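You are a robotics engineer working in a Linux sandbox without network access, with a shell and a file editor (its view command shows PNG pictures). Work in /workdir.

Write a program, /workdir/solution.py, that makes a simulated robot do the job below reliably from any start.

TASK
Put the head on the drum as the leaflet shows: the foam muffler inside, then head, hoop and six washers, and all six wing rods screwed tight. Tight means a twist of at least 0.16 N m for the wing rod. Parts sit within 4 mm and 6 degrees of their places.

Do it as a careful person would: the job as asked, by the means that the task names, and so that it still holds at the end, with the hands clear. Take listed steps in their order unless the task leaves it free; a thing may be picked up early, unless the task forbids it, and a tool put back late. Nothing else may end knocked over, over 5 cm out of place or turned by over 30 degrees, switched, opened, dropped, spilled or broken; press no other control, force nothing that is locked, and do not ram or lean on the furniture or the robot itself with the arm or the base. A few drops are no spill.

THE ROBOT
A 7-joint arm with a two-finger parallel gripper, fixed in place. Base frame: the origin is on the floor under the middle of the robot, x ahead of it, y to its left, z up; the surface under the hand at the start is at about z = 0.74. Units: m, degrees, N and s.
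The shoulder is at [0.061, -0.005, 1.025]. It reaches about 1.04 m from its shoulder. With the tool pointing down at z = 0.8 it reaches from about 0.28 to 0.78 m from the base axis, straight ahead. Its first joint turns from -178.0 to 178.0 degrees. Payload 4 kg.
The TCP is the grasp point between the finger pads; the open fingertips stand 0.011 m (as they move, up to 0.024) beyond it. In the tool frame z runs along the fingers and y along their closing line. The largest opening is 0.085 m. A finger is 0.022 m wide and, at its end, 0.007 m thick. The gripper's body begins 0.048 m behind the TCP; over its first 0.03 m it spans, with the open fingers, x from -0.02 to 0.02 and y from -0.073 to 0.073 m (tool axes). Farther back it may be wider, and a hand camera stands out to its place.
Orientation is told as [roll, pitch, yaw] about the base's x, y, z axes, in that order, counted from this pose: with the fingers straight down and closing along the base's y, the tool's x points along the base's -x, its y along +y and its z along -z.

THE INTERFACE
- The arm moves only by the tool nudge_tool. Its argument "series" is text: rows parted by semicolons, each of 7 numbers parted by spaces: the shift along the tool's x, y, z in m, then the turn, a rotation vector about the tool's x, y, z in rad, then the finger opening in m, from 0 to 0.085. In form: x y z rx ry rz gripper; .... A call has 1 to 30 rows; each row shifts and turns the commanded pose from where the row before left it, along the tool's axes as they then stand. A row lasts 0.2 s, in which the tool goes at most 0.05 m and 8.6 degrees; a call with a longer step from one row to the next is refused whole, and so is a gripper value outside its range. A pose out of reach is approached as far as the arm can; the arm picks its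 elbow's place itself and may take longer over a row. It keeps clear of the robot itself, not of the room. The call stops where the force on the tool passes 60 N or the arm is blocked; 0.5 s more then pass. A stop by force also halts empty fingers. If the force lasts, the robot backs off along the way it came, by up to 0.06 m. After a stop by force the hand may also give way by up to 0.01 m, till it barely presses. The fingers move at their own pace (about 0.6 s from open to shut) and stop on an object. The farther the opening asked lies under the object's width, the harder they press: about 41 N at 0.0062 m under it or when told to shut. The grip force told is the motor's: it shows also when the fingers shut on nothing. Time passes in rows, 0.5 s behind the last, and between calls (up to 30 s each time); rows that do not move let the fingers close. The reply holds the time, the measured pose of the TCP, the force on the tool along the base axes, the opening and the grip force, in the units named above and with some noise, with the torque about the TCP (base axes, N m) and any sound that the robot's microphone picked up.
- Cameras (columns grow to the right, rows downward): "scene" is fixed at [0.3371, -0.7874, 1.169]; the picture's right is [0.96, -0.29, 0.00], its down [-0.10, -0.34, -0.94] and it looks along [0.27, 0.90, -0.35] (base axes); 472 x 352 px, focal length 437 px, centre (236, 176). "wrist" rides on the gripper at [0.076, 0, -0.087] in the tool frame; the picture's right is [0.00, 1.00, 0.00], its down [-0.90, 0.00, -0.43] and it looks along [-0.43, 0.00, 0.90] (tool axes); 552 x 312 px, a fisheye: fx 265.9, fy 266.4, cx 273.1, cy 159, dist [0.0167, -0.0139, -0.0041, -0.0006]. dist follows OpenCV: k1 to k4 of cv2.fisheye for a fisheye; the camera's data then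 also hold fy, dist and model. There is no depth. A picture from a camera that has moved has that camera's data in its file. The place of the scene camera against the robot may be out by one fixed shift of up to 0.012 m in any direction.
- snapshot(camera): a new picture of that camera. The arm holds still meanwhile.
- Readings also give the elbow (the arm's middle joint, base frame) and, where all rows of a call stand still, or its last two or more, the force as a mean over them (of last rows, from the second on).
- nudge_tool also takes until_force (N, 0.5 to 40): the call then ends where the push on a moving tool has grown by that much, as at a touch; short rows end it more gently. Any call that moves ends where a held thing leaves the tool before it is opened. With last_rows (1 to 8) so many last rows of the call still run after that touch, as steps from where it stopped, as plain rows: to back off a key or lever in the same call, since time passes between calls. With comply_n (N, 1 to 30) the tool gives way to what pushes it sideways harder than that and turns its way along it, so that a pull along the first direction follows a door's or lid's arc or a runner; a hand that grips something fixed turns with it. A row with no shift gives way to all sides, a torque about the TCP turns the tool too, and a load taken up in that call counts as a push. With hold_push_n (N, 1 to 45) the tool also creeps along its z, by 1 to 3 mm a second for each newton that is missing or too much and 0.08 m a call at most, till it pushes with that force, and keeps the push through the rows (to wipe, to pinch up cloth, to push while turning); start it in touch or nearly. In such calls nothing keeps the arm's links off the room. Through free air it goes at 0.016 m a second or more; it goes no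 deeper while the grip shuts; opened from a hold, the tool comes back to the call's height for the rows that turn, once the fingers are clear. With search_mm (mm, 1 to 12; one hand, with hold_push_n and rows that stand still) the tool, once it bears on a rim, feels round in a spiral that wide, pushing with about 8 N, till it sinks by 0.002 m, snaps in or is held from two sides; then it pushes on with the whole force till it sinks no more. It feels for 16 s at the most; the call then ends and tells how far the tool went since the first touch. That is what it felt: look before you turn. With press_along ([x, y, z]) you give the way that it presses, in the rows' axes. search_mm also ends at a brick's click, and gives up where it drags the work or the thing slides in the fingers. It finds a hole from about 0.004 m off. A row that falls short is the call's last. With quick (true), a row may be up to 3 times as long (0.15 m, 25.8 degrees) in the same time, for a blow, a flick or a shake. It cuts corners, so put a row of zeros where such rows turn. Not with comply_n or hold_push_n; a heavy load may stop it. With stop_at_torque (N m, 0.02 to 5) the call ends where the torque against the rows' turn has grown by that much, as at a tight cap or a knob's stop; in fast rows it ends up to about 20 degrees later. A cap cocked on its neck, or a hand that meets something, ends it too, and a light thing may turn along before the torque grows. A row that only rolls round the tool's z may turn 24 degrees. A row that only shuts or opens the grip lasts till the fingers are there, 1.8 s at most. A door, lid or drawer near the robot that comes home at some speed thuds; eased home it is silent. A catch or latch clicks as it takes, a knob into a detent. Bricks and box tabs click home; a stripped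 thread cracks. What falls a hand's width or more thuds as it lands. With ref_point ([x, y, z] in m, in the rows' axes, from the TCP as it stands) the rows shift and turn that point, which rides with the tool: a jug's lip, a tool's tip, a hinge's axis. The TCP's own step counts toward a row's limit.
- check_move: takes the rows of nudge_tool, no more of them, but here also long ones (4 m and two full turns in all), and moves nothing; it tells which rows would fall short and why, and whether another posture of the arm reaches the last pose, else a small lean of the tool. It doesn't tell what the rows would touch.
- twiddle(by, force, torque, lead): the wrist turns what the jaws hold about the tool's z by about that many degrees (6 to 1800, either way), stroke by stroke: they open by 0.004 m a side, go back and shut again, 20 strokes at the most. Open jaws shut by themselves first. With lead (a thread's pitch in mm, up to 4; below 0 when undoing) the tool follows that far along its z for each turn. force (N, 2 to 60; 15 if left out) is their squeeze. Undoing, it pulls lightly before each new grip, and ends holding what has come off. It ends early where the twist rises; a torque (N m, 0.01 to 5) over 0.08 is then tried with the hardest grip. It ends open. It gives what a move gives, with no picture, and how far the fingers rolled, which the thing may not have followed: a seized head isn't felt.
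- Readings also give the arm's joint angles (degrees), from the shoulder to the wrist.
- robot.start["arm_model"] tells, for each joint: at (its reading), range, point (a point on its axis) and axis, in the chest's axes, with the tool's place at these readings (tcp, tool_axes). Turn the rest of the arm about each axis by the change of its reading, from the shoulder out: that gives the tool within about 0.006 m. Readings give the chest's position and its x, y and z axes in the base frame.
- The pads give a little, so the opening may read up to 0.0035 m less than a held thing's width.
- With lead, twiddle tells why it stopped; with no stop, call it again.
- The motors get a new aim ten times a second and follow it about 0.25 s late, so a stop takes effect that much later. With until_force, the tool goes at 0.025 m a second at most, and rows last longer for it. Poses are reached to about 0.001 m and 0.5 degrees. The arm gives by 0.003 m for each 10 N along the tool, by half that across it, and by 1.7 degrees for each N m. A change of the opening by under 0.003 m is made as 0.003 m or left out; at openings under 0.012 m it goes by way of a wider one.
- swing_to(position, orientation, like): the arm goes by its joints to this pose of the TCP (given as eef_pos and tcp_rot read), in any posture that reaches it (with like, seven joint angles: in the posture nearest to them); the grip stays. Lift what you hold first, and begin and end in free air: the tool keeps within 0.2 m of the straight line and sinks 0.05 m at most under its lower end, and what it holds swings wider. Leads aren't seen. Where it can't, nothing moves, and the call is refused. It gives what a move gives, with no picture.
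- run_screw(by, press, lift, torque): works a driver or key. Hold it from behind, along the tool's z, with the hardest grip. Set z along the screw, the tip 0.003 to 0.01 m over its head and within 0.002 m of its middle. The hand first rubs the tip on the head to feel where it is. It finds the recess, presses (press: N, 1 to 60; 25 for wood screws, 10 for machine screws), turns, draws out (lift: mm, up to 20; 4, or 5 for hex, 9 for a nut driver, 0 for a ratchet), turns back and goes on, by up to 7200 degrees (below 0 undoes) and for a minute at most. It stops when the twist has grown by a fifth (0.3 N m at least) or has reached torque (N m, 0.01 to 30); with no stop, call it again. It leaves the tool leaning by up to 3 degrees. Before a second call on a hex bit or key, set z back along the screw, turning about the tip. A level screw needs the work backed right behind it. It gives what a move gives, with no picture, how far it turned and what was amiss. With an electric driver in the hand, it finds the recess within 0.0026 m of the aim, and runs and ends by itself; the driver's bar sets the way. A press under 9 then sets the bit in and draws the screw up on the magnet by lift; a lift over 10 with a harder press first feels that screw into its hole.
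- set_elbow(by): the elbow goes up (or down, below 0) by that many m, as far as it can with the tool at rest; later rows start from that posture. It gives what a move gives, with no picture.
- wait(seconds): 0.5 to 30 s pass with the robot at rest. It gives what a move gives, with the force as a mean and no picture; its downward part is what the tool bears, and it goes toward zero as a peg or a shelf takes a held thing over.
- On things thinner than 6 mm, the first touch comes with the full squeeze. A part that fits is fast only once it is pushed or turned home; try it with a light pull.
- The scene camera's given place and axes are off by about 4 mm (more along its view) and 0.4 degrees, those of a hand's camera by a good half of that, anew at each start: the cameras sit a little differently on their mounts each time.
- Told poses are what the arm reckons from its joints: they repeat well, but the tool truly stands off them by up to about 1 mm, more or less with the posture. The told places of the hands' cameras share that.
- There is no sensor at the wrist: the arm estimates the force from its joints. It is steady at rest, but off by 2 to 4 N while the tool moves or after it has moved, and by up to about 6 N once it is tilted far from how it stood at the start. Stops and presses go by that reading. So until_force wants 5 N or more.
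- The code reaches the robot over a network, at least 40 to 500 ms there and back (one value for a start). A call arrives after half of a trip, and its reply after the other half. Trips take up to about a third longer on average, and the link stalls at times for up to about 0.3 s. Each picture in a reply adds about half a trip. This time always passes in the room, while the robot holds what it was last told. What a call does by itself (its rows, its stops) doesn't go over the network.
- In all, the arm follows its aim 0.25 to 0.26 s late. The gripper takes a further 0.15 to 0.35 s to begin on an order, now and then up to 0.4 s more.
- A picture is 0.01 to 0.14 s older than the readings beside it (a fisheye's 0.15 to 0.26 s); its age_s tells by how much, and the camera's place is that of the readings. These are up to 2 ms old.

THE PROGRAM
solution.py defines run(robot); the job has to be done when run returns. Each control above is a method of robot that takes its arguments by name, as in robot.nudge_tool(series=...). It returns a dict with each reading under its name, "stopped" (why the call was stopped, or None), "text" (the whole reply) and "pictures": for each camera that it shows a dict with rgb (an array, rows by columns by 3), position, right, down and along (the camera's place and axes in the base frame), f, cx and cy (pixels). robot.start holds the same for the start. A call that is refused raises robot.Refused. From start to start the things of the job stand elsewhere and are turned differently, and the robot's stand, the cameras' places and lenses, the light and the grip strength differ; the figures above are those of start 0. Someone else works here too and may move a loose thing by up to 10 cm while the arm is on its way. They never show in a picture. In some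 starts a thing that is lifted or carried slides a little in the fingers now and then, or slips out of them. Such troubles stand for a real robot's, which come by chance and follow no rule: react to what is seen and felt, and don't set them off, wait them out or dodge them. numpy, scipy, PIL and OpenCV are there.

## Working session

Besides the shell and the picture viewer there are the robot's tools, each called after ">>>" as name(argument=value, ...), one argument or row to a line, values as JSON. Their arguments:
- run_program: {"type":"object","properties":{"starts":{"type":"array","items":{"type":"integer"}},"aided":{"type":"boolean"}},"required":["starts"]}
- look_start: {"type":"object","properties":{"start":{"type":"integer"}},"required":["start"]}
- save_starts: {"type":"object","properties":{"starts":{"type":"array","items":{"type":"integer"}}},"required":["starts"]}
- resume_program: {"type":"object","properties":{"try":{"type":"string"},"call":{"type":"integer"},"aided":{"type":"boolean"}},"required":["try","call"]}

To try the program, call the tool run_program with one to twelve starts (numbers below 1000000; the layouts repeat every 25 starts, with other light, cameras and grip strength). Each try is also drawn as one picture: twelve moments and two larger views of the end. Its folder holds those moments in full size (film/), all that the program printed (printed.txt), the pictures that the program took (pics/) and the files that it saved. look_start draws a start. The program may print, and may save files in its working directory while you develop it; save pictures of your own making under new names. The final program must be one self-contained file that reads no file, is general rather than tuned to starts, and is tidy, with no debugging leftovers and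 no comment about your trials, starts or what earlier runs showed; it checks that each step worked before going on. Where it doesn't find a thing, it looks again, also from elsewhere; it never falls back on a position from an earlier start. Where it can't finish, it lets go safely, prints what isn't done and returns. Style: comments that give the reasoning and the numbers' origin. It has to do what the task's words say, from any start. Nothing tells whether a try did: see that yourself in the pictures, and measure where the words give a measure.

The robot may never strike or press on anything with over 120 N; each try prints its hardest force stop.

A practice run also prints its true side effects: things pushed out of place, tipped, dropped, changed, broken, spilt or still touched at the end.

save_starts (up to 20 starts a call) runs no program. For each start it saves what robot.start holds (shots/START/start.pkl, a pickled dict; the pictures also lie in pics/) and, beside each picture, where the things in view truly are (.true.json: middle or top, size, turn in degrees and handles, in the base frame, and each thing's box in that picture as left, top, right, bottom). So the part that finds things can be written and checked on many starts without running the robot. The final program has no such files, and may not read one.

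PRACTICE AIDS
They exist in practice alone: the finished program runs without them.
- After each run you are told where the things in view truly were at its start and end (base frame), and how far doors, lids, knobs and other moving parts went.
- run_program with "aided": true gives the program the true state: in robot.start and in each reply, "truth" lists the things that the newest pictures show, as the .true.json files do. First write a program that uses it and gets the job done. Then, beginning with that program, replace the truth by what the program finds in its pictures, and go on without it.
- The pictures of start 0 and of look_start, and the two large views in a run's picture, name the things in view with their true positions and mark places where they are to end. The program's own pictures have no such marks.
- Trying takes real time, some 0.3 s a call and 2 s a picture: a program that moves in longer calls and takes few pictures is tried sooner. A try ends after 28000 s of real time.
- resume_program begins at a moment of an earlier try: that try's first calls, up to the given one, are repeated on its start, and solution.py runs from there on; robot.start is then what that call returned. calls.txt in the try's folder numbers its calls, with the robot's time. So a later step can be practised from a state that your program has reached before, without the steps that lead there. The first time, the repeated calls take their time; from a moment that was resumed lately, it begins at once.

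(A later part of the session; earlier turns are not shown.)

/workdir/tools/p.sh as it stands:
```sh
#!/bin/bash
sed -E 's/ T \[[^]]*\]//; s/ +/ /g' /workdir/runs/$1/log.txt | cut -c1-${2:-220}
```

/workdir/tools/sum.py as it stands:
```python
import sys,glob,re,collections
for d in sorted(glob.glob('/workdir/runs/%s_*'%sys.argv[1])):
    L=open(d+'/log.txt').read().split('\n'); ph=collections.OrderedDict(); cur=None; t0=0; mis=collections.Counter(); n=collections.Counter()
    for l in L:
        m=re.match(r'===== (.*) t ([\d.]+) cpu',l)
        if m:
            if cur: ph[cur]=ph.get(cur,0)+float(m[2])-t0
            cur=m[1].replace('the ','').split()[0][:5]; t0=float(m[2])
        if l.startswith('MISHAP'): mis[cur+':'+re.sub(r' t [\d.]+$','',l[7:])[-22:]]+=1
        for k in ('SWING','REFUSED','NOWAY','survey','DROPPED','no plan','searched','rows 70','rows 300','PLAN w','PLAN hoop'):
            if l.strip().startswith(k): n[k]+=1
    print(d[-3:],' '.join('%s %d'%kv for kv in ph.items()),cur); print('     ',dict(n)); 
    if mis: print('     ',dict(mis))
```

>>> run_program(
  starts=[253,254,255,256,257,258,259,260,262,263,251,272],
  aided=true,
)

```text
start 253: the program ran to its end; ended at 2437 s after 1356 calls; force stops 0; side effects: none; picture: runs/032_start253/film.png
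truly, at the start (base frame, m): drum head middle [0.68, 0.46, 0.794], turned -90.0 degrees; foam muffler middle [0.428, 0.034, 0.77], turned -19.0 degrees; sleeve washer middle [0.516, -0.015, 0.773], turned -90.0 degrees; drum hoop middle [0.683, -0.13, 0.769], turned -90.0 degrees; sleeve washer middle [0.516, -0.06, 0.773], turned -90.0 degrees; sleeve washer middle [0.516, -0.15, 0.773], turned -90.0 degrees; sleeve washer middle [0.516, -0.105, 0.773], turned -90.0 degrees; sleeve washer middle [0.516, -0.195, 0.773], turned -90.0 degrees; sleeve washer middle [0.516, -0.24, 0.773], turned -90.0 degrees; wing rod middle [0.516, 0.429, 0.79], turned 0.0 degrees; wing rod middle [0.446, 0.451, 0.747], turned 155.0 degrees; wing rod middle [0.449, 0.387, 0.747], turned 144.0 degrees; wing rod middle [0.57, 0.31, 0.761], turned -153.0 degrees; wing rod middle [0.477, 0.586, 0.747], turned -14.0 degrees; wing rod middle [0.516, 0.382, 0.79], turned 0.0 degrees; drum work board middle [0.658, 0.165, 0.769], turned -90.0 degrees
truly, at the end (base frame, m): drum head middle [0.692, 0.165, 0.824], turned -71.0 degrees; sleeve washer middle [0.813, 0.178, 0.831], turned -63.0 degrees; drum hoop middle [0.693, 0.164, 0.829], turned -83.0 degrees; sleeve washer middle [0.74, 0.275, 0.831], turned -14.0 degrees; sleeve washer middle [0.572, 0.15, 0.831], turned -109.0 degrees; sleeve washer middle [0.62, 0.261, 0.831], turned -132.0 degrees; sleeve washer middle [0.644, 0.053, 0.831], turned -40.0 degrees; sleeve washer middle [0.765, 0.067, 0.831], turned -125.0 degrees; wing rod middle [0.62, 0.261, 0.835], turned -34.0 degrees; wing rod middle [0.764, 0.067, 0.835], turned -100.0 degrees; wing rod middle [0.572, 0.15, 0.835], turned -71.0 degrees; wing rod middle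 [0.74, 0.275, 0.835], turned 68.0 degrees; wing rod middle [0.644, 0.053, 0.835], turned 65.0 degrees; wing rod middle [0.812, 0.178, 0.835], turned -77.0 degrees; drum shell middle [0.692, 0.164, 0.791], turned -83.0 degrees; drum work board middle [0.658, 0.165, 0.769], turned -90.0 degrees
The head is on the drum, and all six rods are tight.

start 254: the program ran to its end; ended at 2756 s after 1583 calls; force stops 0; side effects: none; picture: runs/032_start254/film.png
truly, at the start (base frame, m): drum head middle [0.68, 0.26, 0.794], turned -90.0 degrees; foam muffler middle [0.43, -0.14, 0.77], turned -128.0 degrees; sleeve washer middle [0.516, -0.215, 0.773], turned -90.0 degrees; drum hoop middle [0.683, -0.33, 0.769], turned -90.0 degrees; sleeve washer middle [0.516, -0.26, 0.773], turned -90.0 degrees; sleeve washer middle [0.516, -0.35, 0.773], turned -90.0 degrees; sleeve washer middle [0.516, -0.305, 0.773], turned -90.0 degrees; sleeve washer middle [0.516, -0.395, 0.773], turned -90.0 degrees; sleeve washer middle [0.516, -0.44, 0.773], turned -90.0 degrees; wing rod middle [0.466, 0.284, 0.747], turned 128.0 degrees; wing rod middle [0.387, 0.275, 0.747], turned 131.0 degrees; wing rod middle [0.369, 0.395, 0.747], turned 179.0 degrees; wing rod middle [0.525, 0.115, 0.79], turned -82.0 degrees; wing rod middle [0.491, 0.426, 0.747], turned -123.0 degrees; wing rod middle [0.551, 0.166, 0.761], turned 9.0 degrees; drum work board middle [0.658, -0.035, 0.769], turned -90.0 degrees
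truly, at the end (base frame, m): drum head middle [0.692, -0.038, 0.824], turned -110.0 degrees; sleeve washer middle [0.813, -0.038, 0.831], turned -88.0 degrees; drum hoop middle [0.693, -0.038, 0.829], turned -90.0 degrees; sleeve washer middle [0.753, 0.066, 0.831], turned -63.0 degrees; sleeve washer middle [0.753, -0.143, 0.831], turned 167.0 degrees; sleeve washer middle [0.632, 0.067, 0.831], turned -174.0 degrees; sleeve washer middle [0.571, -0.038, 0.831], turned -48.0 degrees; sleeve washer middle [0.632, -0.143, 0.831], turned 9.0 degrees; wing rod middle [0.753, 0.066, 0.835], turned -144.0 degrees; wing rod middle [0.631, -0.143, 0.835], turned -104.0 degrees; wing rod middle [0.752, -0.143, 0.835], turned 48.0 degrees; wing rod middle [0.632, 0.067, 0.835], turned -97.0 degrees; wing rod middle [0.813, -0.039, 0.835], turned -107.0 degrees; wing rod middle [0.571, -0.038, 0.835], turned -94.0 degrees; drum shell middle [0.692, -0.038, 0.791], turned -90.0 degrees; drum work board middle [0.658, -0.035, 0.769], turned -90.0 degrees
The head is on the drum, and all six rods are tight.

start 255: the program ran to its end; ended at 446 s after 366 calls; force stops 0; side effects: none; picture: runs/032_start255/film.png
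truly, at the start (base frame, m): drum head middle [0.226, 0.806, 0.794], turned -45.0 degrees; foam muffler middle [0.409, 0.4, 0.784], turned -135.0 degrees; sleeve washer middle [0.446, 0.354, 0.773], turned -45.0 degrees; drum hoop middle [0.646, 0.391, 0.769], turned -45.0 degrees; sleeve washer middle [0.478, 0.323, 0.773], turned -45.0 degrees; sleeve washer middle [0.542, 0.259, 0.773], turned -45.0 degrees; sleeve washer middle [0.51, 0.291, 0.773], turned -45.0 degrees; sleeve washer middle [0.573, 0.227, 0.773], turned -45.0 degrees; sleeve washer middle [0.605, 0.195, 0.773], turned -45.0 degrees; wing rod middle [0.118, 0.655, 0.789], turned -58.0 degrees; wing rod middle [0.037, 0.7, 0.751], turned -23.0 degrees; wing rod middle [0.071, 0.622, 0.747], turned 70.0 degrees; wing rod middle [0.183, 0.534, 0.747], turned -74.0 degrees; wing rod middle [0.017, 0.803, 0.757], turned 25.0 degrees
truly, at the end (base frame, m): drum head middle [0.226, 0.806, 0.794], turned -45.0 degrees; foam muffler middle [0.444, 0.608, 0.796], turned -103.0 degrees; sleeve washer middle [0.446, 0.354, 0.773], turned -45.0 degrees; drum hoop middle [0.646, 0.391, 0.769], turned -45.0 degrees; sleeve washer middle [0.478, 0.323, 0.773], turned -45.0 degrees; sleeve washer middle [0.542, 0.259, 0.773], turned -45.0 degrees; sleeve washer middle [0.51, 0.291, 0.773], turned -45.0 degrees; sleeve washer middle [0.573, 0.227, 0.773], turned -45.0 degrees; sleeve washer middle [0.605, 0.195, 0.773], turned -45.0 degrees; wing rod middle [0.118, 0.655, 0.789], turned -58.0 degrees; wing rod middle [0.033, 0.708, 0.751], turned -13.0 degrees; wing rod middle [0.071, 0.622, 0.747], turned 70.0 degrees; wing rod middle [0.183, 0.534, 0.747], turned -74.0 degrees; wing rod middle [0.017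, 0.803, 0.757], turned 25.0 degrees; wing rod middle [0.194, 0.656, 0.761], turned -148.0 degrees; drum shell middle [0.444, 0.607, 0.791], turned -45.0 degrees
Stopped because the muffler is not in sight. Not done: the muffler, the head, standing the rods in their rack, drawing the drum within reach, measuring the lugs, the hoop, washer 1, washer 2, washer 3, washer 4, washer 5, washer 6, starting rod 4, starting rod 1, starting rod 3, starting rod 6, starting rod 2, starting rod 5, tightening rod 4, tightening rod 1, tightening rod 3, tightening rod 6, tightening rod 2, tightening rod 5, pushing the drum back.

start 256: the program ran to its end; ended at 2098 s after 1234 calls; force stops 0; side effects: none; picture: runs/032_start256/film.png
truly, at the start (base frame, m): drum head middle [0.806, -0.226, 0.794], turned -135.0 degrees; foam muffler middle [0.534, -0.172, 0.77], turned 3.0 degrees; sleeve washer middle [0.354, -0.446, 0.773], turned -135.0 degrees; drum hoop middle [0.391, -0.646, 0.769], turned -135.0 degrees; sleeve washer middle [0.322, -0.478, 0.773], turned -135.0 degrees; sleeve washer middle [0.259, -0.542, 0.773], turned -135.0 degrees; sleeve washer middle [0.291, -0.51, 0.773], turned -135.0 degrees; sleeve washer middle [0.227, -0.573, 0.773], turned -135.0 degrees; sleeve washer middle [0.195, -0.605, 0.773], turned -135.0 degrees; wing rod middle [0.594, -0.083, 0.747], turned 108.0 degrees; wing rod middle [0.71, 0.017, 0.747], turned -68.0 degrees; wing rod middle [0.735, -0.066, 0.79], turned -45.0 degrees; wing rod middle [0.602, -0.199, 0.79], turned -45.0 degrees; wing rod middle [0.661, -0.071, 0.747], turned -87.0 degrees; wing rod middle [0.591, -0.15, 0.747], turned 104.0 degrees; drum work board middle [0.582, -0.419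, 0.769], turned -135.0 degrees
truly, at the end (base frame, m): drum head middle [0.604, -0.44, 0.824], turned -155.0 degrees; sleeve washer middle [0.691, -0.524, 0.831], turned -145.0 degrees; drum hoop middle [0.604, -0.44, 0.829], turned -74.0 degrees; sleeve washer middle [0.72, -0.406, 0.831], turned -50.0 degrees; sleeve washer middle [0.517, -0.356, 0.831], turned -121.0 degrees; sleeve washer middle [0.633, -0.322, 0.831], turned -148.0 degrees; sleeve washer middle [0.488, -0.474, 0.831], turned -49.0 degrees; sleeve washer middle [0.575, -0.557, 0.831], turned -166.0 degrees; wing rod middle [0.574, -0.557, 0.835], turned -166.0 degrees; wing rod middle [0.487, -0.473, 0.835], turned 59.0 degrees; wing rod middle [0.72, -0.406, 0.835], turned -117.0 degrees; wing rod middle [0.516, -0.356, 0.835], turned -94.0 degrees; wing rod middle [0.632, -0.322, 0.835], turned 65.0 degrees; wing rod middle [0.691, -0.523, 0.835], turned -158.0 degrees; drum shell middle [0.603, -0.439, 0.791], turned -134.0 degrees; drum work board middle [0.582, -0.419, 0.769], turned -135.0 degrees
The head is on the drum, and all six rods are tight.

start 257: the program ran to its end; ended at 2645 s after 1561 calls; force stops 0; side effects: none; picture: runs/032_start257/film.png
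truly, at the start (base frame, m): drum head middle [0.68, 0.36, 0.794], turned -90.0 degrees; foam muffler middle [0.42, -0.031, 0.77], turned -150.0 degrees; sleeve washer middle [0.516, -0.115, 0.773], turned -90.0 degrees; drum hoop middle [0.683, -0.23, 0.769], turned -90.0 degrees; sleeve washer middle [0.516, -0.16, 0.773], turned -90.0 degrees; sleeve washer middle [0.516, -0.25, 0.773], turned -90.0 degrees; sleeve washer middle [0.516, -0.205, 0.773], turned -90.0 degrees; sleeve washer middle [0.516, -0.295, 0.773], turned -90.0 degrees; sleeve washer middle [0.516, -0.34, 0.773], turned -90.0 degrees; wing rod middle [0.351, 0.466, 0.747], turned 124.0 degrees; wing rod middle [0.427, 0.502, 0.747], turned -82.0 degrees; wing rod middle [0.419, 0.338, 0.747], turned 20.0 degrees; wing rod middle [0.591, 0.219, 0.761], turned 68.0 degrees; wing rod middle [0.464, 0.396, 0.747], turned -135.0 degrees; wing rod middle [0.516, 0.282, 0.79], turned 0.0 degrees; drum shell middle [0.693, 0.065, 0.791], turned -90.0 degrees
truly, at the end (base frame, m): drum head middle [0.692, 0.067, 0.824], turned -112.0 degrees; sleeve washer middle [0.813, 0.067, 0.831], turned -52.0 degrees; drum hoop middle [0.692, 0.067, 0.829], turned -90.0 degrees; sleeve washer middle [0.752, 0.172, 0.831], turned -12.0 degrees; sleeve washer middle [0.571, 0.066, 0.831], turned -79.0 degrees; sleeve washer middle [0.631, 0.171, 0.831], turned -134.0 degrees; sleeve washer middle [0.632, -0.038, 0.831], turned -137.0 degrees; sleeve washer middle [0.753, -0.038, 0.831], turned -107.0 degrees; wing rod middle [0.63, 0.171, 0.835], turned 74.0 degrees; wing rod middle [0.57, 0.066, 0.835], turned 141.0 degrees; wing rod middle [0.631, -0.039, 0.835], turned -96.0 degrees; wing rod middle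 [0.752, -0.038, 0.835], turned 70.0 degrees; wing rod middle [0.751, 0.172, 0.835], turned -62.0 degrees; wing rod middle [0.812, 0.067, 0.835], turned -117.0 degrees; drum shell middle [0.691, 0.067, 0.791], turned -90.0 degrees; drum work board middle [0.658, 0.065, 0.769], turned -90.0 degrees
The head is on the drum, and all six rods are tight.

start 258: the program ran to its end; ended at 2418 s after 1381 calls; force stops 0; side effects: none; picture: runs/032_start258/film.png
truly, at the start (base frame, m): drum head middle [0.73, 0.16, 0.794], turned -90.0 degrees; foam muffler middle [0.506, -0.25, 0.77], turned -49.0 degrees; sleeve washer middle [0.566, -0.315, 0.773], turned -90.0 degrees; drum hoop middle [0.733, -0.43, 0.769], turned -90.0 degrees; sleeve washer middle [0.566, -0.36, 0.773], turned -90.0 degrees; sleeve washer middle [0.566, -0.45, 0.773], turned -90.0 degrees; sleeve washer middle [0.566, -0.405, 0.773], turned -90.0 degrees; sleeve washer middle [0.566, -0.495, 0.773], turned -90.0 degrees; sleeve washer middle [0.566, -0.54, 0.773], turned -90.0 degrees; wing rod middle [0.464, 0.197, 0.747], turned 4.0 degrees; wing rod middle [0.466, 0.263, 0.747], turned 97.0 degrees; wing rod middle [0.504, 0.264, 0.747], turned 102.0 degrees; wing rod middle [0.487, -0.039, 0.747], turned -48.0 degrees; wing rod middle [0.516, 0.219, 0.75], turned -107.0 degrees; wing rod middle [0.566, 0.082, 0.79], turned 0.0 degrees; drum work board middle [0.708, -0.135, 0.769], turned -90.0 degrees
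truly, at the end (base frame, m): drum head middle [0.738, -0.135, 0.824], turned -112.0 degrees; sleeve washer middle [0.858, -0.146, 0.831], turned -64.0 degrees; drum hoop middle [0.738, -0.135, 0.829], turned -35.0 degrees; sleeve washer middle [0.807, -0.036, 0.831], turned -14.0 degrees; sleeve washer middle [0.617, -0.124, 0.831], turned -55.0 degrees; sleeve washer middle [0.687, -0.025, 0.831], turned -121.0 degrees; sleeve washer middle [0.668, -0.234, 0.831], turned 5.0 degrees; sleeve washer middle [0.789, -0.245, 0.831], turned 6.0 degrees; wing rod middle [0.686, -0.025, 0.835], turned 89.0 degrees; wing rod middle [0.667, -0.234, 0.835], turned -112.0 degrees; wing rod middle [0.616, -0.124, 0.835], turned 92.0 degrees; wing rod middle [0.788, -0.245, 0.835], turned 85.0 degrees; wing rod middle [0.807, -0.036, 0.835], turned -122.0 degrees; wing rod middle [0.858, -0.146, 0.835], turned -100.0 degrees; drum shell middle [0.737, -0.135, 0.791], turned -95.0 degrees; drum work board middle [0.708, -0.135, 0.769], turned -90.0 degrees
The head is on the drum, and all six rods are tight.

start 259: the program ran to its end; ended at 2514 s after 1494 calls; force stops 0; side effects: none; picture: runs/032_start259/film.png
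truly, at the start (base frame, m): drum head middle [0.68, 0.31, 0.794], turned -90.0 degrees; foam muffler middle [0.423, -0.115, 0.77], turned 67.0 degrees; sleeve washer middle [0.516, -0.165, 0.773], turned -90.0 degrees; drum hoop middle [0.683, -0.28, 0.769], turned -90.0 degrees; sleeve washer middle [0.516, -0.21, 0.773], turned -90.0 degrees; sleeve washer middle [0.516, -0.3, 0.773], turned -90.0 degrees; sleeve washer middle [0.516, -0.255, 0.773], turned -90.0 degrees; sleeve washer middle [0.516, -0.345, 0.773], turned -90.0 degrees; sleeve washer middle [0.516, -0.39, 0.773], turned -90.0 degrees; wing rod middle [0.383, 0.371, 0.747], turned -85.0 degrees; wing rod middle [0.438, 0.248, 0.747], turned -139.0 degrees; wing rod middle [0.484, 0.429, 0.749], turned 159.0 degrees; wing rod middle [0.472, 0.166, 0.747], turned -173.0 degrees; wing rod middle [0.569, 0.479, 0.747], turned 132.0 degrees; wing rod middle [0.516, 0.232, 0.79], turned 0.0 degrees
truly, at the end (base frame, m): drum head middle [0.693, 0.017, 0.824], turned -108.0 degrees; sleeve washer middle [0.813, 0.013, 0.831], turned -59.0 degrees; drum hoop middle [0.693, 0.017, 0.829], turned -92.0 degrees; sleeve washer middle [0.755, 0.12, 0.831], turned -72.0 degrees; sleeve washer middle [0.571, 0.02, 0.831], turned -40.0 degrees; sleeve washer middle [0.634, 0.123, 0.831], turned 177.0 degrees; sleeve washer middle [0.629, -0.087, 0.831], turned -22.0 degrees; sleeve washer middle [0.75, -0.09, 0.831], turned -114.0 degrees; wing rod middle [0.755, 0.119, 0.835], turned 38.0 degrees; wing rod middle [0.634, 0.123, 0.835], turned -126.0 degrees; wing rod middle [0.628, -0.087, 0.835], turned 48.0 degrees; wing rod middle [0.571, 0.019, 0.835], turned 89.0 degrees; wing rod middle [0.749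, -0.09, 0.835], turned 65.0 degrees; wing rod middle [0.812, 0.013, 0.835], turned -92.0 degrees; drum shell middle [0.692, 0.016, 0.791], turned -92.0 degrees; drum work board middle [0.658, 0.015, 0.769], turned -90.0 degrees
The head is on the drum, and all six rods are tight.

start 260: the program ran to its end; ended at 2350 s after 1407 calls; force stops 0; side effects: none; picture: runs/032_start260/film.png
truly, at the start (base frame, m): drum head middle [0.68, 0.26, 0.794], turned -90.0 degrees; foam muffler middle [0.446, -0.161, 0.77], turned -140.0 degrees; sleeve washer middle [0.516, -0.215, 0.773], turned -90.0 degrees; drum hoop middle [0.683, -0.33, 0.769], turned -90.0 degrees; sleeve washer middle [0.516, -0.26, 0.773], turned -90.0 degrees; sleeve washer middle [0.516, -0.35, 0.773], turned -90.0 degrees; sleeve washer middle [0.516, -0.305, 0.773], turned -90.0 degrees; sleeve washer middle [0.516, -0.395, 0.773], turned -90.0 degrees; sleeve washer middle [0.516, -0.44, 0.773], turned -90.0 degrees; wing rod middle [0.432, 0.424, 0.746], turned -16.0 degrees; wing rod middle [0.457, 0.362, 0.747], turned 16.0 degrees; wing rod middle [0.4, 0.335, 0.747], turned -12.0 degrees; wing rod middle [0.516, 0.135, 0.79], turned 0.0 degrees; wing rod middle [0.449, 0.254, 0.747], turned 19.0 degrees; wing rod middle [0.516, 0.182, 0.79], turned 0.0 degrees; drum shell middle [0.693, -0.035, 0.791], turned -90.0 degrees
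truly, at the end (base frame, m): drum head middle [0.691, -0.038, 0.824], turned -113.0 degrees; sleeve washer middle [0.812, -0.037, 0.831], turned -130.0 degrees; drum hoop middle [0.692, -0.038, 0.829], turned -30.0 degrees; sleeve washer middle [0.751, 0.067, 0.831], turned -61.0 degrees; sleeve washer middle [0.57, -0.038, 0.831], turned -44.0 degrees; sleeve washer middle [0.63, 0.067, 0.831], turned -116.0 degrees; sleeve washer middle [0.631, -0.142, 0.831], turned -25.0 degrees; sleeve washer middle [0.752, -0.142, 0.831], turned -112.0 degrees; wing rod middle [0.751, -0.142, 0.835], turned -100.0 degrees; wing rod middle [0.751, 0.067, 0.835], turned 97.0 degrees; wing rod middle [0.63, -0.142, 0.835], turned -88.0 degrees; wing rod middle [0.57, -0.038, 0.835], turned -78.0 degrees; wing rod middle [0.63, 0.067, 0.835], turned 114.0 degrees; wing rod middle [0.812, -0.037, 0.835], turned -107.0 degrees; drum shell middle [0.691, -0.038, 0.791], turned -90.0 degrees; drum work board middle [0.658, -0.035, 0.769], turned -90.0 degrees
The head is on the drum, and all six rods are tight.

start 262: the program ran to its end; ended at 2922 s after 1491 calls; force stops 0; side effects: none; picture: runs/032_start262/film.png
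truly, at the start (base frame, m): drum head middle [0.68, 0.16, 0.794], turned -90.0 degrees; foam muffler middle [0.432, -0.23, 0.77], turned -162.0 degrees; sleeve washer middle [0.516, -0.315, 0.773], turned -90.0 degrees; drum hoop middle [0.683, -0.43, 0.769], turned -90.0 degrees; sleeve washer middle [0.516, -0.36, 0.773], turned -90.0 degrees; sleeve washer middle [0.516, -0.45, 0.773], turned -90.0 degrees; sleeve washer middle [0.516, -0.405, 0.773], turned -90.0 degrees; sleeve washer middle [0.516, -0.495, 0.773], turned -90.0 degrees; sleeve washer middle [0.516, -0.54, 0.773], turned -90.0 degrees; wing rod middle [0.399, 0.254, 0.747], turned 82.0 degrees; wing rod middle [0.405, 0.136, 0.747], turned 61.0 degrees; wing rod middle [0.472, 0.28, 0.747], turned -173.0 degrees; wing rod middle [0.567, 0.013, 0.761], turned -27.0 degrees; wing rod middle [0.458, 0.148, 0.747], turned -29.0 degrees; wing rod middle [0.516, 0.082, 0.79], turned 0.0 degrees; purple towel middle [0.486, 0.423, 0.761], its own corners [[0.474, 0.338, 0.744], [0.41, 0.408, 0.745], [0.387, 0.558, 0.719], [0.663, 0.48, 0.748]], 35% lying open
truly, at the end (base frame, m): drum head middle [0.692, -0.138, 0.824], turned -127.0 degrees; sleeve washer middle [0.812, -0.146, 0.831], turned -102.0 degrees; drum hoop middle [0.692, -0.138, 0.829], turned -33.0 degrees; sleeve washer middle [0.759, -0.037, 0.831], turned -122.0 degrees; sleeve washer middle [0.571, -0.131, 0.831], turned -67.0 degrees; sleeve washer middle [0.638, -0.03, 0.831], turned -127.0 degrees; sleeve washer middle [0.625, -0.239, 0.831], turned 15.0 degrees; sleeve washer middle [0.746, -0.246, 0.831], turned -110.0 degrees; wing rod middle [0.745, -0.246, 0.835], turned -109.0 degrees; wing rod middle [0.758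, -0.037, 0.835], turned 88.0 degrees; wing rod middle [0.637, -0.029, 0.835], turned 58.0 degrees; wing rod middle [0.624, -0.239, 0.835], turned 53.0 degrees; wing rod middle [0.57, -0.13, 0.835], turned 76.0 degrees; wing rod middle [0.812, -0.145, 0.835], turned -116.0 degrees; drum shell middle [0.691, -0.138, 0.791], turned -94.0 degrees; drum work board middle [0.658, -0.135, 0.769], turned -90.0 degrees
The head is on the drum, and all six rods are tight.

start 263: the program ran to its end; ended at 331 s after 236 calls; force stops 0; side effects: none; picture: runs/032_start263/film.png
truly, at the start (base frame, m): drum head middle [0.68, 0.46, 0.794], turned -90.0 degrees; foam muffler middle [0.437, 0.048, 0.77], turned 75.0 degrees; sleeve washer middle [0.516, -0.015, 0.773], turned -90.0 degrees; drum hoop middle [0.683, -0.13, 0.769], turned -90.0 degrees; sleeve washer middle [0.516, -0.06, 0.773], turned -90.0 degrees; sleeve washer middle [0.516, -0.15, 0.773], turned -90.0 degrees; sleeve washer middle [0.516, -0.105, 0.773], turned -90.0 degrees; sleeve washer middle [0.516, -0.195, 0.773], turned -90.0 degrees; sleeve washer middle [0.516, -0.24, 0.773], turned -90.0 degrees; wing rod middle [0.459, 0.454, 0.746], turned 143.0 degrees; wing rod middle [0.46, 0.589, 0.747], turned 31.0 degrees; wing rod middle [0.455, 0.513, 0.747], turned -95.0 degrees; wing rod middle [0.455, 0.335, 0.747], turned -72.0 degrees; wing rod middle [0.458, 0.422, 0.747], turned -90.0 degrees; wing rod middle [0.516, 0.382, 0.79], turned 0.0 degrees; drum work board middle [0.658, 0.165, 0.769], turned -90.0 degrees
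truly, at the end (base frame, m): drum head middle [0.715, 0.366, 0.826], turned -149.0 degrees; foam muffler middle [0.749, 0.281, 0.796], turned 83.0 degrees; sleeve washer middle [0.516, -0.015, 0.773], turned -90.0 degrees; drum hoop middle [0.683, -0.13, 0.769], turned -90.0 degrees; sleeve washer middle [0.516, -0.06, 0.773], turned -90.0 degrees; sleeve washer middle [0.516, -0.15, 0.773], turned -90.0 degrees; sleeve washer middle [0.516, -0.105, 0.773], turned -90.0 degrees; sleeve washer middle [0.516, -0.195, 0.773], turned -90.0 degrees; sleeve washer middle [0.516, -0.24, 0.773], turned -90.0 degrees; wing rod middle [0.459, 0.454, 0.746], turned 143.0 degrees; wing rod middle [0.46, 0.589, 0.747], turned 31.0 degrees; wing rod middle [0.455, 0.513, 0.747], turned -95.0 degrees; wing rod middle [0.455, 0.335, 0.747], turned -72.0 degrees; wing rod middle [0.458, 0.422, 0.747], turned -90.0 degrees; wing rod middle [0.516, 0.382, 0.79], turned 0.0 degrees; drum work board middle [0.658, 0.165, 0.769], turned -90.0 degrees
Stopped because a part of the drum is not in sight. Not done: the head, standing the rods in their rack, drawing the drum within reach, measuring the lugs, the hoop, washer 1, washer 2, washer 3, washer 4, washer 5, washer 6, starting rod 4, starting rod 1, starting rod 3, starting rod 6, starting rod 2, starting rod 5, tightening rod 4, tightening rod 1, tightening rod 3, tightening rod 6, tightening rod 2, tightening rod 5, pushing the drum back.

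start 251: the program ran to its end; ended at 3241 s after 1505 calls; force stops 0; side effects: none; picture: runs/032_start251/film.png
truly, at the start (base frame, m): drum head middle [0.68, 0.31, 0.794], turned -90.0 degrees; foam muffler middle [0.457, -0.088, 0.77], turned 141.0 degrees; sleeve washer middle [0.516, -0.165, 0.773], turned -90.0 degrees; drum hoop middle [0.683, -0.28, 0.769], turned -90.0 degrees; sleeve washer middle [0.516, -0.21, 0.773], turned -90.0 degrees; sleeve washer middle [0.516, -0.3, 0.773], turned -90.0 degrees; sleeve washer middle [0.516, -0.255, 0.773], turned -90.0 degrees; sleeve washer middle [0.516, -0.345, 0.773], turned -90.0 degrees; sleeve washer middle [0.516, -0.39, 0.773], turned -90.0 degrees; wing rod middle [0.455, 0.215, 0.747], turned -97.0 degrees; wing rod middle [0.478, 0.351, 0.748], turned -152.0 degrees; wing rod middle [0.556, 0.49, 0.747], turned -57.0 degrees; wing rod middle [0.541, 0.171, 0.761], turned 157.0 degrees; wing rod middle [0.449, 0.315, 0.747], turned -130.0 degrees; wing rod middle [0.537, 0.222, 0.789], turned -25.0 degrees; drum shell middle [0.693, 0.015, 0.791], turned -90.0 degrees
truly, at the end (base frame, m): drum head middle [0.689, 0.017, 0.824], turned -107.0 degrees; sleeve washer middle [0.81, 0.015, 0.831], turned -77.0 degrees; drum hoop middle [0.689, 0.017, 0.829], turned -91.0 degrees; sleeve washer middle [0.751, 0.121, 0.831], turned -14.0 degrees; sleeve washer middle [0.568, 0.019, 0.831], turned -67.0 degrees; sleeve washer middle [0.63, 0.123, 0.831], turned -119.0 degrees; sleeve washer middle [0.627, -0.087, 0.831], turned 10.0 degrees; sleeve washer middle [0.748, -0.089, 0.831], turned -115.0 degrees; wing rod middle [0.809, 0.015, 0.835], turned 89.0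 degrees; wing rod middle [0.747, -0.089, 0.835], turned -114.0 degrees; wing rod middle [0.75, 0.121, 0.835], turned -158.0 degrees; wing rod middle [0.629, 0.123, 0.835], turned 85.0 degrees; wing rod middle [0.626, -0.087, 0.835], turned -117.0 degrees; wing rod middle [0.567, 0.019, 0.835], turned 74.0 degrees; drum shell middle [0.688, 0.017, 0.791], turned -91.0 degrees; drum work board middle [0.658, 0.015, 0.769], turned -90.0 degrees
The head is on the drum, and all six rods are tight.

start 272: the program ran to its end; ended at 2397 s after 1344 calls; force stops 0; side effects: none; picture: runs/032_start272/film.png
truly, at the start (base frame, m): drum head middle [0.68, 0.36, 0.794], turned -90.0 degrees; foam muffler middle [0.457, -0.044, 0.77], turned 94.0 degrees; sleeve washer middle [0.516, -0.115, 0.773], turned -90.0 degrees; drum hoop middle [0.683, -0.23, 0.769], turned -90.0 degrees; sleeve washer middle [0.516, -0.16, 0.773], turned -90.0 degrees; sleeve washer middle [0.516, -0.25, 0.773], turned -90.0 degrees; sleeve washer middle [0.516, -0.205, 0.773], turned -90.0 degrees; sleeve washer middle [0.516, -0.295, 0.773], turned -90.0 degrees; sleeve washer middle [0.516, -0.34, 0.773], turned -90.0 degrees; wing rod middle [0.429, 0.38, 0.747], turned -102.0 degrees; wing rod middle [0.457, 0.251, 0.747], turned 7.0 degrees; wing rod middle [0.442, 0.461, 0.747], turned 35.0 degrees; wing rod middle [0.613, 0.209, 0.761], turned 69.0 degrees; wing rod middle [0.364, 0.462, 0.747], turned 173.0 degrees; wing rod middle [0.516, 0.282, 0.79], turned 0.0 degrees
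truly, at the end (base frame, m): drum head middle [0.69, 0.067, 0.824], turned -114.0 degrees; sleeve washer middle [0.811, 0.066, 0.831], turned -86.0 degrees; drum hoop middle [0.69, 0.067, 0.829], turned -30.0 degrees; sleeve washer middle [0.751, 0.171, 0.831], turned -4.0 degrees; sleeve washer middle [0.569, 0.067, 0.831], turned -60.0 degrees; sleeve washer middle [0.63, 0.171, 0.831], turned -111.0 degrees; sleeve washer middle [0.629, -0.038, 0.831], turned -24.0 degrees; sleeve washer middle [0.75, -0.038, 0.831], turned -116.0 degrees; wing rod middle [0.568, 0.067, 0.835], turned 80.0 degrees; wing rod middle [0.628, -0.038, 0.835], turned 84.0 degrees; wing rod middle [0.75, 0.171, 0.835], turned -153.0 degrees; wing rod middle [0.629, 0.171, 0.835], turned 120.0 degrees; wing rod middle [0.749, -0.038, 0.835], turned -110.0 degrees; wing rod middle [0.81, 0.066, 0.835], turned -86.0 degrees; drum shell middle [0.689, 0.066, 0.791], turned -90.0 degrees; drum work board middle [0.658, 0.065, 0.769], turned -90.0 degrees
The head is on the drum, and all six rods are tight.
```

```bash
cd /workdir; rm -rf /tmp/src_032; cp -r src /tmp/src_032; python3 tools/sum.py 032 | cut -c1-330; tools/p.sh 032_start255 200 | tail -70
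```

```text
251 findi 90 muffl 102 head 77 stand 867 drawi 43 measu 12 hoop 56 washe 272 start 760 tight 897 pushi 60 DONE
      {'survey': 1, 'no plan': 2, 'PLAN w': 17, 'SWING': 1, 'PLAN hoop': 1}
253 findi 89 muffl 84 head 63 stand 405 drawi 35 measu 9 hoop 45 washe 247 start 699 tight 707 pushi 49 DONE
      {'survey': 1, 'PLAN w': 12, 'no plan': 1, 'SWING': 2, 'PLAN hoop': 1, 'DROPPED': 1}
      {'washe:s now the measured one': 1}
254 findi 73 muffl 77 head 59 stand 542 drawi 57 measu 8 hoop 45 washe 449 start 646 tight 746 pushi 49 DONE
      {'survey': 1, 'PLAN w': 17, 'SWING': 1, 'PLAN hoop': 1, 'DROPPED': 1}
      {'washe:s now the measured one': 1}
255 findi 71 muffl 370 FAILE
      {'survey': 1, 'DROPPED': 1}
      {'muffl:s now the measured one': 1}
256 findi 78 muffl 82 head 62 stand 235 drawi 31 measu 9 hoop 43 washe 214 start 635 tight 661 pushi 42 DONE
      {'survey': 1, 'PLAN w': 10, 'PLAN hoop': 1}
257 findi 76 muffl 261 head 59 stand 508 drawi 32 measu 8 hoop 41 washe 214 start 660 tight 736 pushi 45 DONE
      {'survey': 1, 'DROPPED': 1, 'PLAN w': 14, 'SWING': 1, 'PLAN hoop': 1}
      {'muffl:fingers missed a thing': 1, 'muffl:s now the measured one': 1, 'stand:fingers missed a thing': 1}
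258 findi 76 muffl 91 head 63 stand 383 drawi 31 measu 8 hoop 69 washe 299 start 638 tight 669 pushi 85 DONE
      {'survey': 1, 'PLAN w': 13, 'SWING': 1, 'PLAN hoop': 2}
259 findi 70 muffl 75 head 60 stand 585 drawi 33 measu 7 hoop 41 washe 264 start 619 tight 711 pushi 44 DONE
      {'survey': 1, 'no plan': 3, 'PLAN w': 15, 'SWING': 2, 'PLAN hoop': 1}
260 findi 69 muffl 74 head 59 stand 432 drawi 28 measu 7 hoop 65 washe 244 start 626 tight 698 pushi 41 DONE
      {'survey': 1, 'PLAN w': 14, 'SWING': 2, 'PLAN hoop': 2}
      {'stand:fingers missed a thing': 1}
262 findi 97 muffl 89 head 68 stand 641 drawi 37 measu 10 hoop 51 washe 286 start 767 tight 819 pushi 51 DONE
      {'survey': 1, 'PLAN w': 16, 'DROPPED': 2, 'SWING': 1, 'PLAN hoop': 1}
      {'stand:fingers missed a thing': 1, 'stand:s now the measured one': 2}
263 findi 85 muffl 79 head 161 FAILE
      {'survey': 1}
      {'head: fell short of a place': 1}
272 findi 84 muffl 78 head 64 stand 478 drawi 32 measu 8 hoop 45 washe 203 start 649 tight 704 pushi 47 DONE
      {'survey': 1, 'PLAN w': 14, 'PLAN hoop': 1}
      {'stand:fingers missed a thing': 1}
===== finding the parts t 0.0 cpu 1
 rows 25 False gave [ 69. 41. 59. 68. -22. 85. -77.] plan [ 70. 41. 59. 69. -23. 85. -77.] elbow [ 53. 33. 22. 68. 0. 82. -94.] plan [ 50. 33. 17. 68. 3. 82. -96.] 2.0s
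 rows 25 False gave [ -3. 45. -42. 87. 20. 57. 76.] plan [ -3. 45. -42. 87. 20. 57. 76.] elbow [ 8. 40. -21. 88. 2. 54. 90.] plan [ 10. 39. -18. 88. -1. 55. 92.] 1.6s
cal 12 0.09932747939779792 [ 0.0012 0.0027 0.0017 0.0042 0.0006 -0.0015 0.0116 0.005 1.099 ]
 rows 25 False gave [ 37. 37. -32. 95. 15. 31. 17.] plan [ 37. 37. -32. 95. 15. 31. 17.] elbow [ 50. 33. -10. 96. -12. 31. 39.] plan [ 48. 34. -14. 95. -8. 31. 36.] 1.8s
aligned 15
survey shot 15 t 71.7 cpu 10
 rod [-201 133 747] hole None tilt 96 m 395 s 0.54 err [-1.8 0.8 -0.1] tilt 96 yaw -0
 rod [-219 275 747] hole None tilt 96 m 380 s 0.57 err [-2.4 0.6 -0.1] tilt 96 yaw -0
 rod [-186 354 751] hole None tilt 105 m 362 s 0.65 err [-1.3 1.7 0.5] tilt 104 yaw 0
 rod [-161 265 788] hole None tilt 4 m 197 s 0.72 err [-1.6 1. -0.6] tilt 4 yaw 0
 rod [-107 212 761] hole None tilt 96 m 274 s 0.69 err [-1.6 0.9 -0.1] tilt 96 yaw -1
 rod [-129 441 757] hole None tilt 61 m 194 s 0.70 err [-2.4 0.7 0.5] tilt 60 yaw 6
 muffler [0.78 0.21 0.21 0.29 0.36 0.23 0.18] [0.4083 0.4017 0.7854] 1
===== the muffler t 71.7 cpu 10
 round 0.60 0.53 [0.4426 0.6079 0.8092] tilt 2.7
 located shell shot 17 [0.0349 0.0003 0.812 ] true-model [ 1.7 -1.2 0. ] tilt 0/0.0 yaw -0.1 | free 0.57 [0. 0. 0.5] tilt 0.2
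 rows 25 False gave [ 99. 25. 47. 125. -12. 19. -28.] plan [ 92. 23. 38. 124. 4. 18. -44.] elbow [ 71. 20. 10. 124. 35. 22. -74.] plan [ 79. 21. 20. 124. 27. 20. -66.] 2.6s
 muffler [0.49 0.09 0.11 0.1 0.09 0.14 0.12] [0.4086 0.4007 0.7884] 1
 muffler shot 20 [-0.1358 -0.1221 0.7846] off centre [ -33.9 -207.3 -27.4] true-model [ 0.6 -0.8 -0.6] tilt 0/0.5 yaw 14.7
PLAN muffler ring lean 15 0.055
 down floor 0.0130 off [-0.0005 -0.0005 0. ] | p [0.4061 0.3993 0.7984] err [-0.5 -0.5 0. ] F [0.4 0.5 3. ] op 0.0751 0.0 q [ 49 40 -5 104 23 24 -42] t 121.8 
 shut | p [0.4062 0.3993 0.7989] err [-0.4 -0.5 0.5] F [-0.6 1.3 5.2] op 0.0408 6.9 q [ 49 40 -5 104 23 24 -42] t 123.1 
 lifted | p [0.4065 0.3995 0.8688] err [-0.1 -0.3 0.4] F [0.3 0.8 0. ] op 0.0401 7.5 q [ 46 33 -9 100 19 35 -38] t 125.0 
MISHAP the move was stopped: stopped in row 4: the held thing left the tool; the commanded pose is now the measured one t 126.3
 DROPPED [0.4176 0.4413 0.9307] [('drum head', [0.226, 0.806, 0.794], 0), ('foam muffler', [0.407, 0.399, 0.784], 0), ('sleeve washer', [0.446, 0.354, 0.773], 0), ('drum hoop', [0.646, 0.391, 0.769], 
 round 0.68 0.57 [0.4427 0.6078 0.8088] tilt 2.9
 located shell shot 22 [ 0.035 -0.0002 0.812 ] true-model [ 1.3 -0.8 0. ] tilt 0/0.0 yaw -0.1 | free 0.68 [0. 0. 0.1] tilt 0.2
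 rows 25 False gave [ 17. 27. -34. 119. 15. 17. 13.] plan [ 17. 27. -34. 119. 15. 17. 13.] elbow [ 23. 25. -26. 119. -0. 16. 27.] plan [ 30. 24. -16. 119. -16. 17. 42.] 1.5s
 muffler [0.62 0.09 0.13 0.12 0.13 0.19 0.21] [0.4058 0.3998 0.7831] 1
 rows 25 False gave [ 94. 23. 39. 125. 3. 18. -43.] plan [ 84. 21. 26. 124. 20. 19. -60.] elbow [ 84. 21. 26. 124. 21. 19. -61.] plan [ 79. 21. 20. 124. 27. 20. -66.] 1.5s
 muffler [0.5 0.14 0.13 0.12 0.13 0.12 0.14] [0.406 0.4003 0.7853] 1
 muffler shot 28 [-0.138 -0.1211 0.7846] off centre [ -36.6 -207.9 -27.4] true-model [ 0.9 -1. -0.6] tilt 0/0.6 yaw 15.6
PLAN muffler ring lean 15 0.055
 down floor 0.0153 off [0.0005 0.0004 0.0005] | p [0.4045 0.4004 0.7989] err [0.5 0.4 0.5] F [-1.8 0.9 1.1] op 0.0751 0.1 q [ 66 42 16 99 3 31 -58] t 185.4 
 shut | p [0.4037 0.4003 0.7991] err [-0.3 0.3 0.7] F [-0.5 0. 4.2] op 0.0408 7.7 q [ 67 42 16 100 4 31 -58] t 186.7 
 lifted | p [0.4038 0.4 0.8694] err [-0.2 0. 1. ] F [-0.1 0.5 0.8] op 0.0405 6.9 q [ 67 35 16 96 4 41 -57] t 188.7 
 round 0.67 0.69 [0.4427 0.6079 0.812 ] tilt 0.3
 located shell shot 30 [ 0.035 -0.0002 0.812 ] true-model [ 1.4 -0.8 0. ] tilt 0/0.0 yaw -0.1 | free 0.68 [ 0. 0.1 -0. ] tilt 0.3
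 muffler [0.31 0.16 0.15 0.15 0.1 0.14 0.18] [0.4427 0.6108 0.7951] 3
 muffler [0.32 0.17 0.24 0.17 0.14 0.19 0.15] [0.4431 0.611 0.7938] 3
 muffler [0.16 0.06 0.05 0.05 0.04 0.08 0.03] [0.4387 0.6199 0.7712] 23
 rows 25 False gave [ 40. 37. -30. 94. 13. 31. 17.] plan [ 41. 37. -30. 94. 13. 31. 17.] elbow [ 44. 36. -23. 94. 5. 30. 24.] plan [ 48. 35. -18. 94. -2. 31. 29.] 1.3s
 rows 25 False gave [ 21. 36. -31. 97. 2. 33. 43.] plan [ 21. 36. -31. 97. 2. 33. 43.] elbow [ 26. 34. -22. 97. -8. 34. 51.] plan [ 29. 34. -19. 97. -12. 34. 54.] 1.2s
 rows 25 False gave [ 8. 38. -25. 90. -8. 43. 67.] plan [ 8. 38. -25. 90. -9. 43. 67.] elbow [ 13. 37. -17. 90. -16. 44. 74.] plan [ 12. 37. -19. 90. -14. 44. 72.] 1.2s
 rows 25 False gave [ 71. 52. 28. 60. -8. 52. -35.] plan [ 71. 52. 28. 60. -9. 52. -35.] elbow [ 69. 52. 23. 60. -4. 52. -37.] plan [ 66. 51. 16. 60. 3. 52. -42.] 1.2s
 rows 25 False gave [ 79. 61. 25. 41. -3. 66. -51.] plan [ 79. 61. 25. 40. -4. 66. -50.] elbow [ 75. 60. 11. 40. 10. 66. -56.] plan [ 77. 60. 19. 40. 2. 66. -52.] 1.3s
 muffler [0.13 0.08 0.36 0.27 0.17 0.34 0.17] [0.4328 0.6038 0.8102] 107
 muffler [0. 0.2 0.17 0.05 0.01 0.06 0.02] [0.4093 0.6016 0.8319] 94
 rows 25 False gave [ 40. 37. -30. 94. 14. 31. 16.] plan [ 40. 37. -30. 94. 14. 31. 16.] elbow [ 57. 34. -4. 95. -18. 32. 43.] plan [ 47. 35. -18. 94. -1. 31. 29.] 2.1s
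 muffler [0.07 0.14 0.37 0.23 0.18 0.35 0.16] [0.4327 0.6042 0.8098] 106
 muffler [0.32 0.15 0.11 0.18 0.12 0.17 0.17] [0.4431 0.611 0.7953] 4
 muffler [0.33 0.13 0.22 0.21 0.15 0.13 0.19] [0.4432 0.6111 0.7944] 4
 muffler [0.32 0.04 0.08 0.04 0.07 0.03 0.05] [0.4434 0.6111 0.7931] 4
Traceback (most recent call last):
 File "solution.py", line 2657, in run
 hand.persist(steps[0][1])
 ~~~~~~~~~~~~^^^^^^^^^^^^^
 File "solution.py", line 1900, in persist
 return step()
 File "solution.py", line 2095, in muffler_in
 bench.locate_muffler(guess)
 ~~~~~~~~~~~~~~~~~~~~^^^^^^^
 File "solution.py", line 1774, in locate_muffler
 raise Failed("the muffler is not in sight")
<run_path>.Failed: the muffler is not in sight

===== FAILED t 442.2 cpu 57
```

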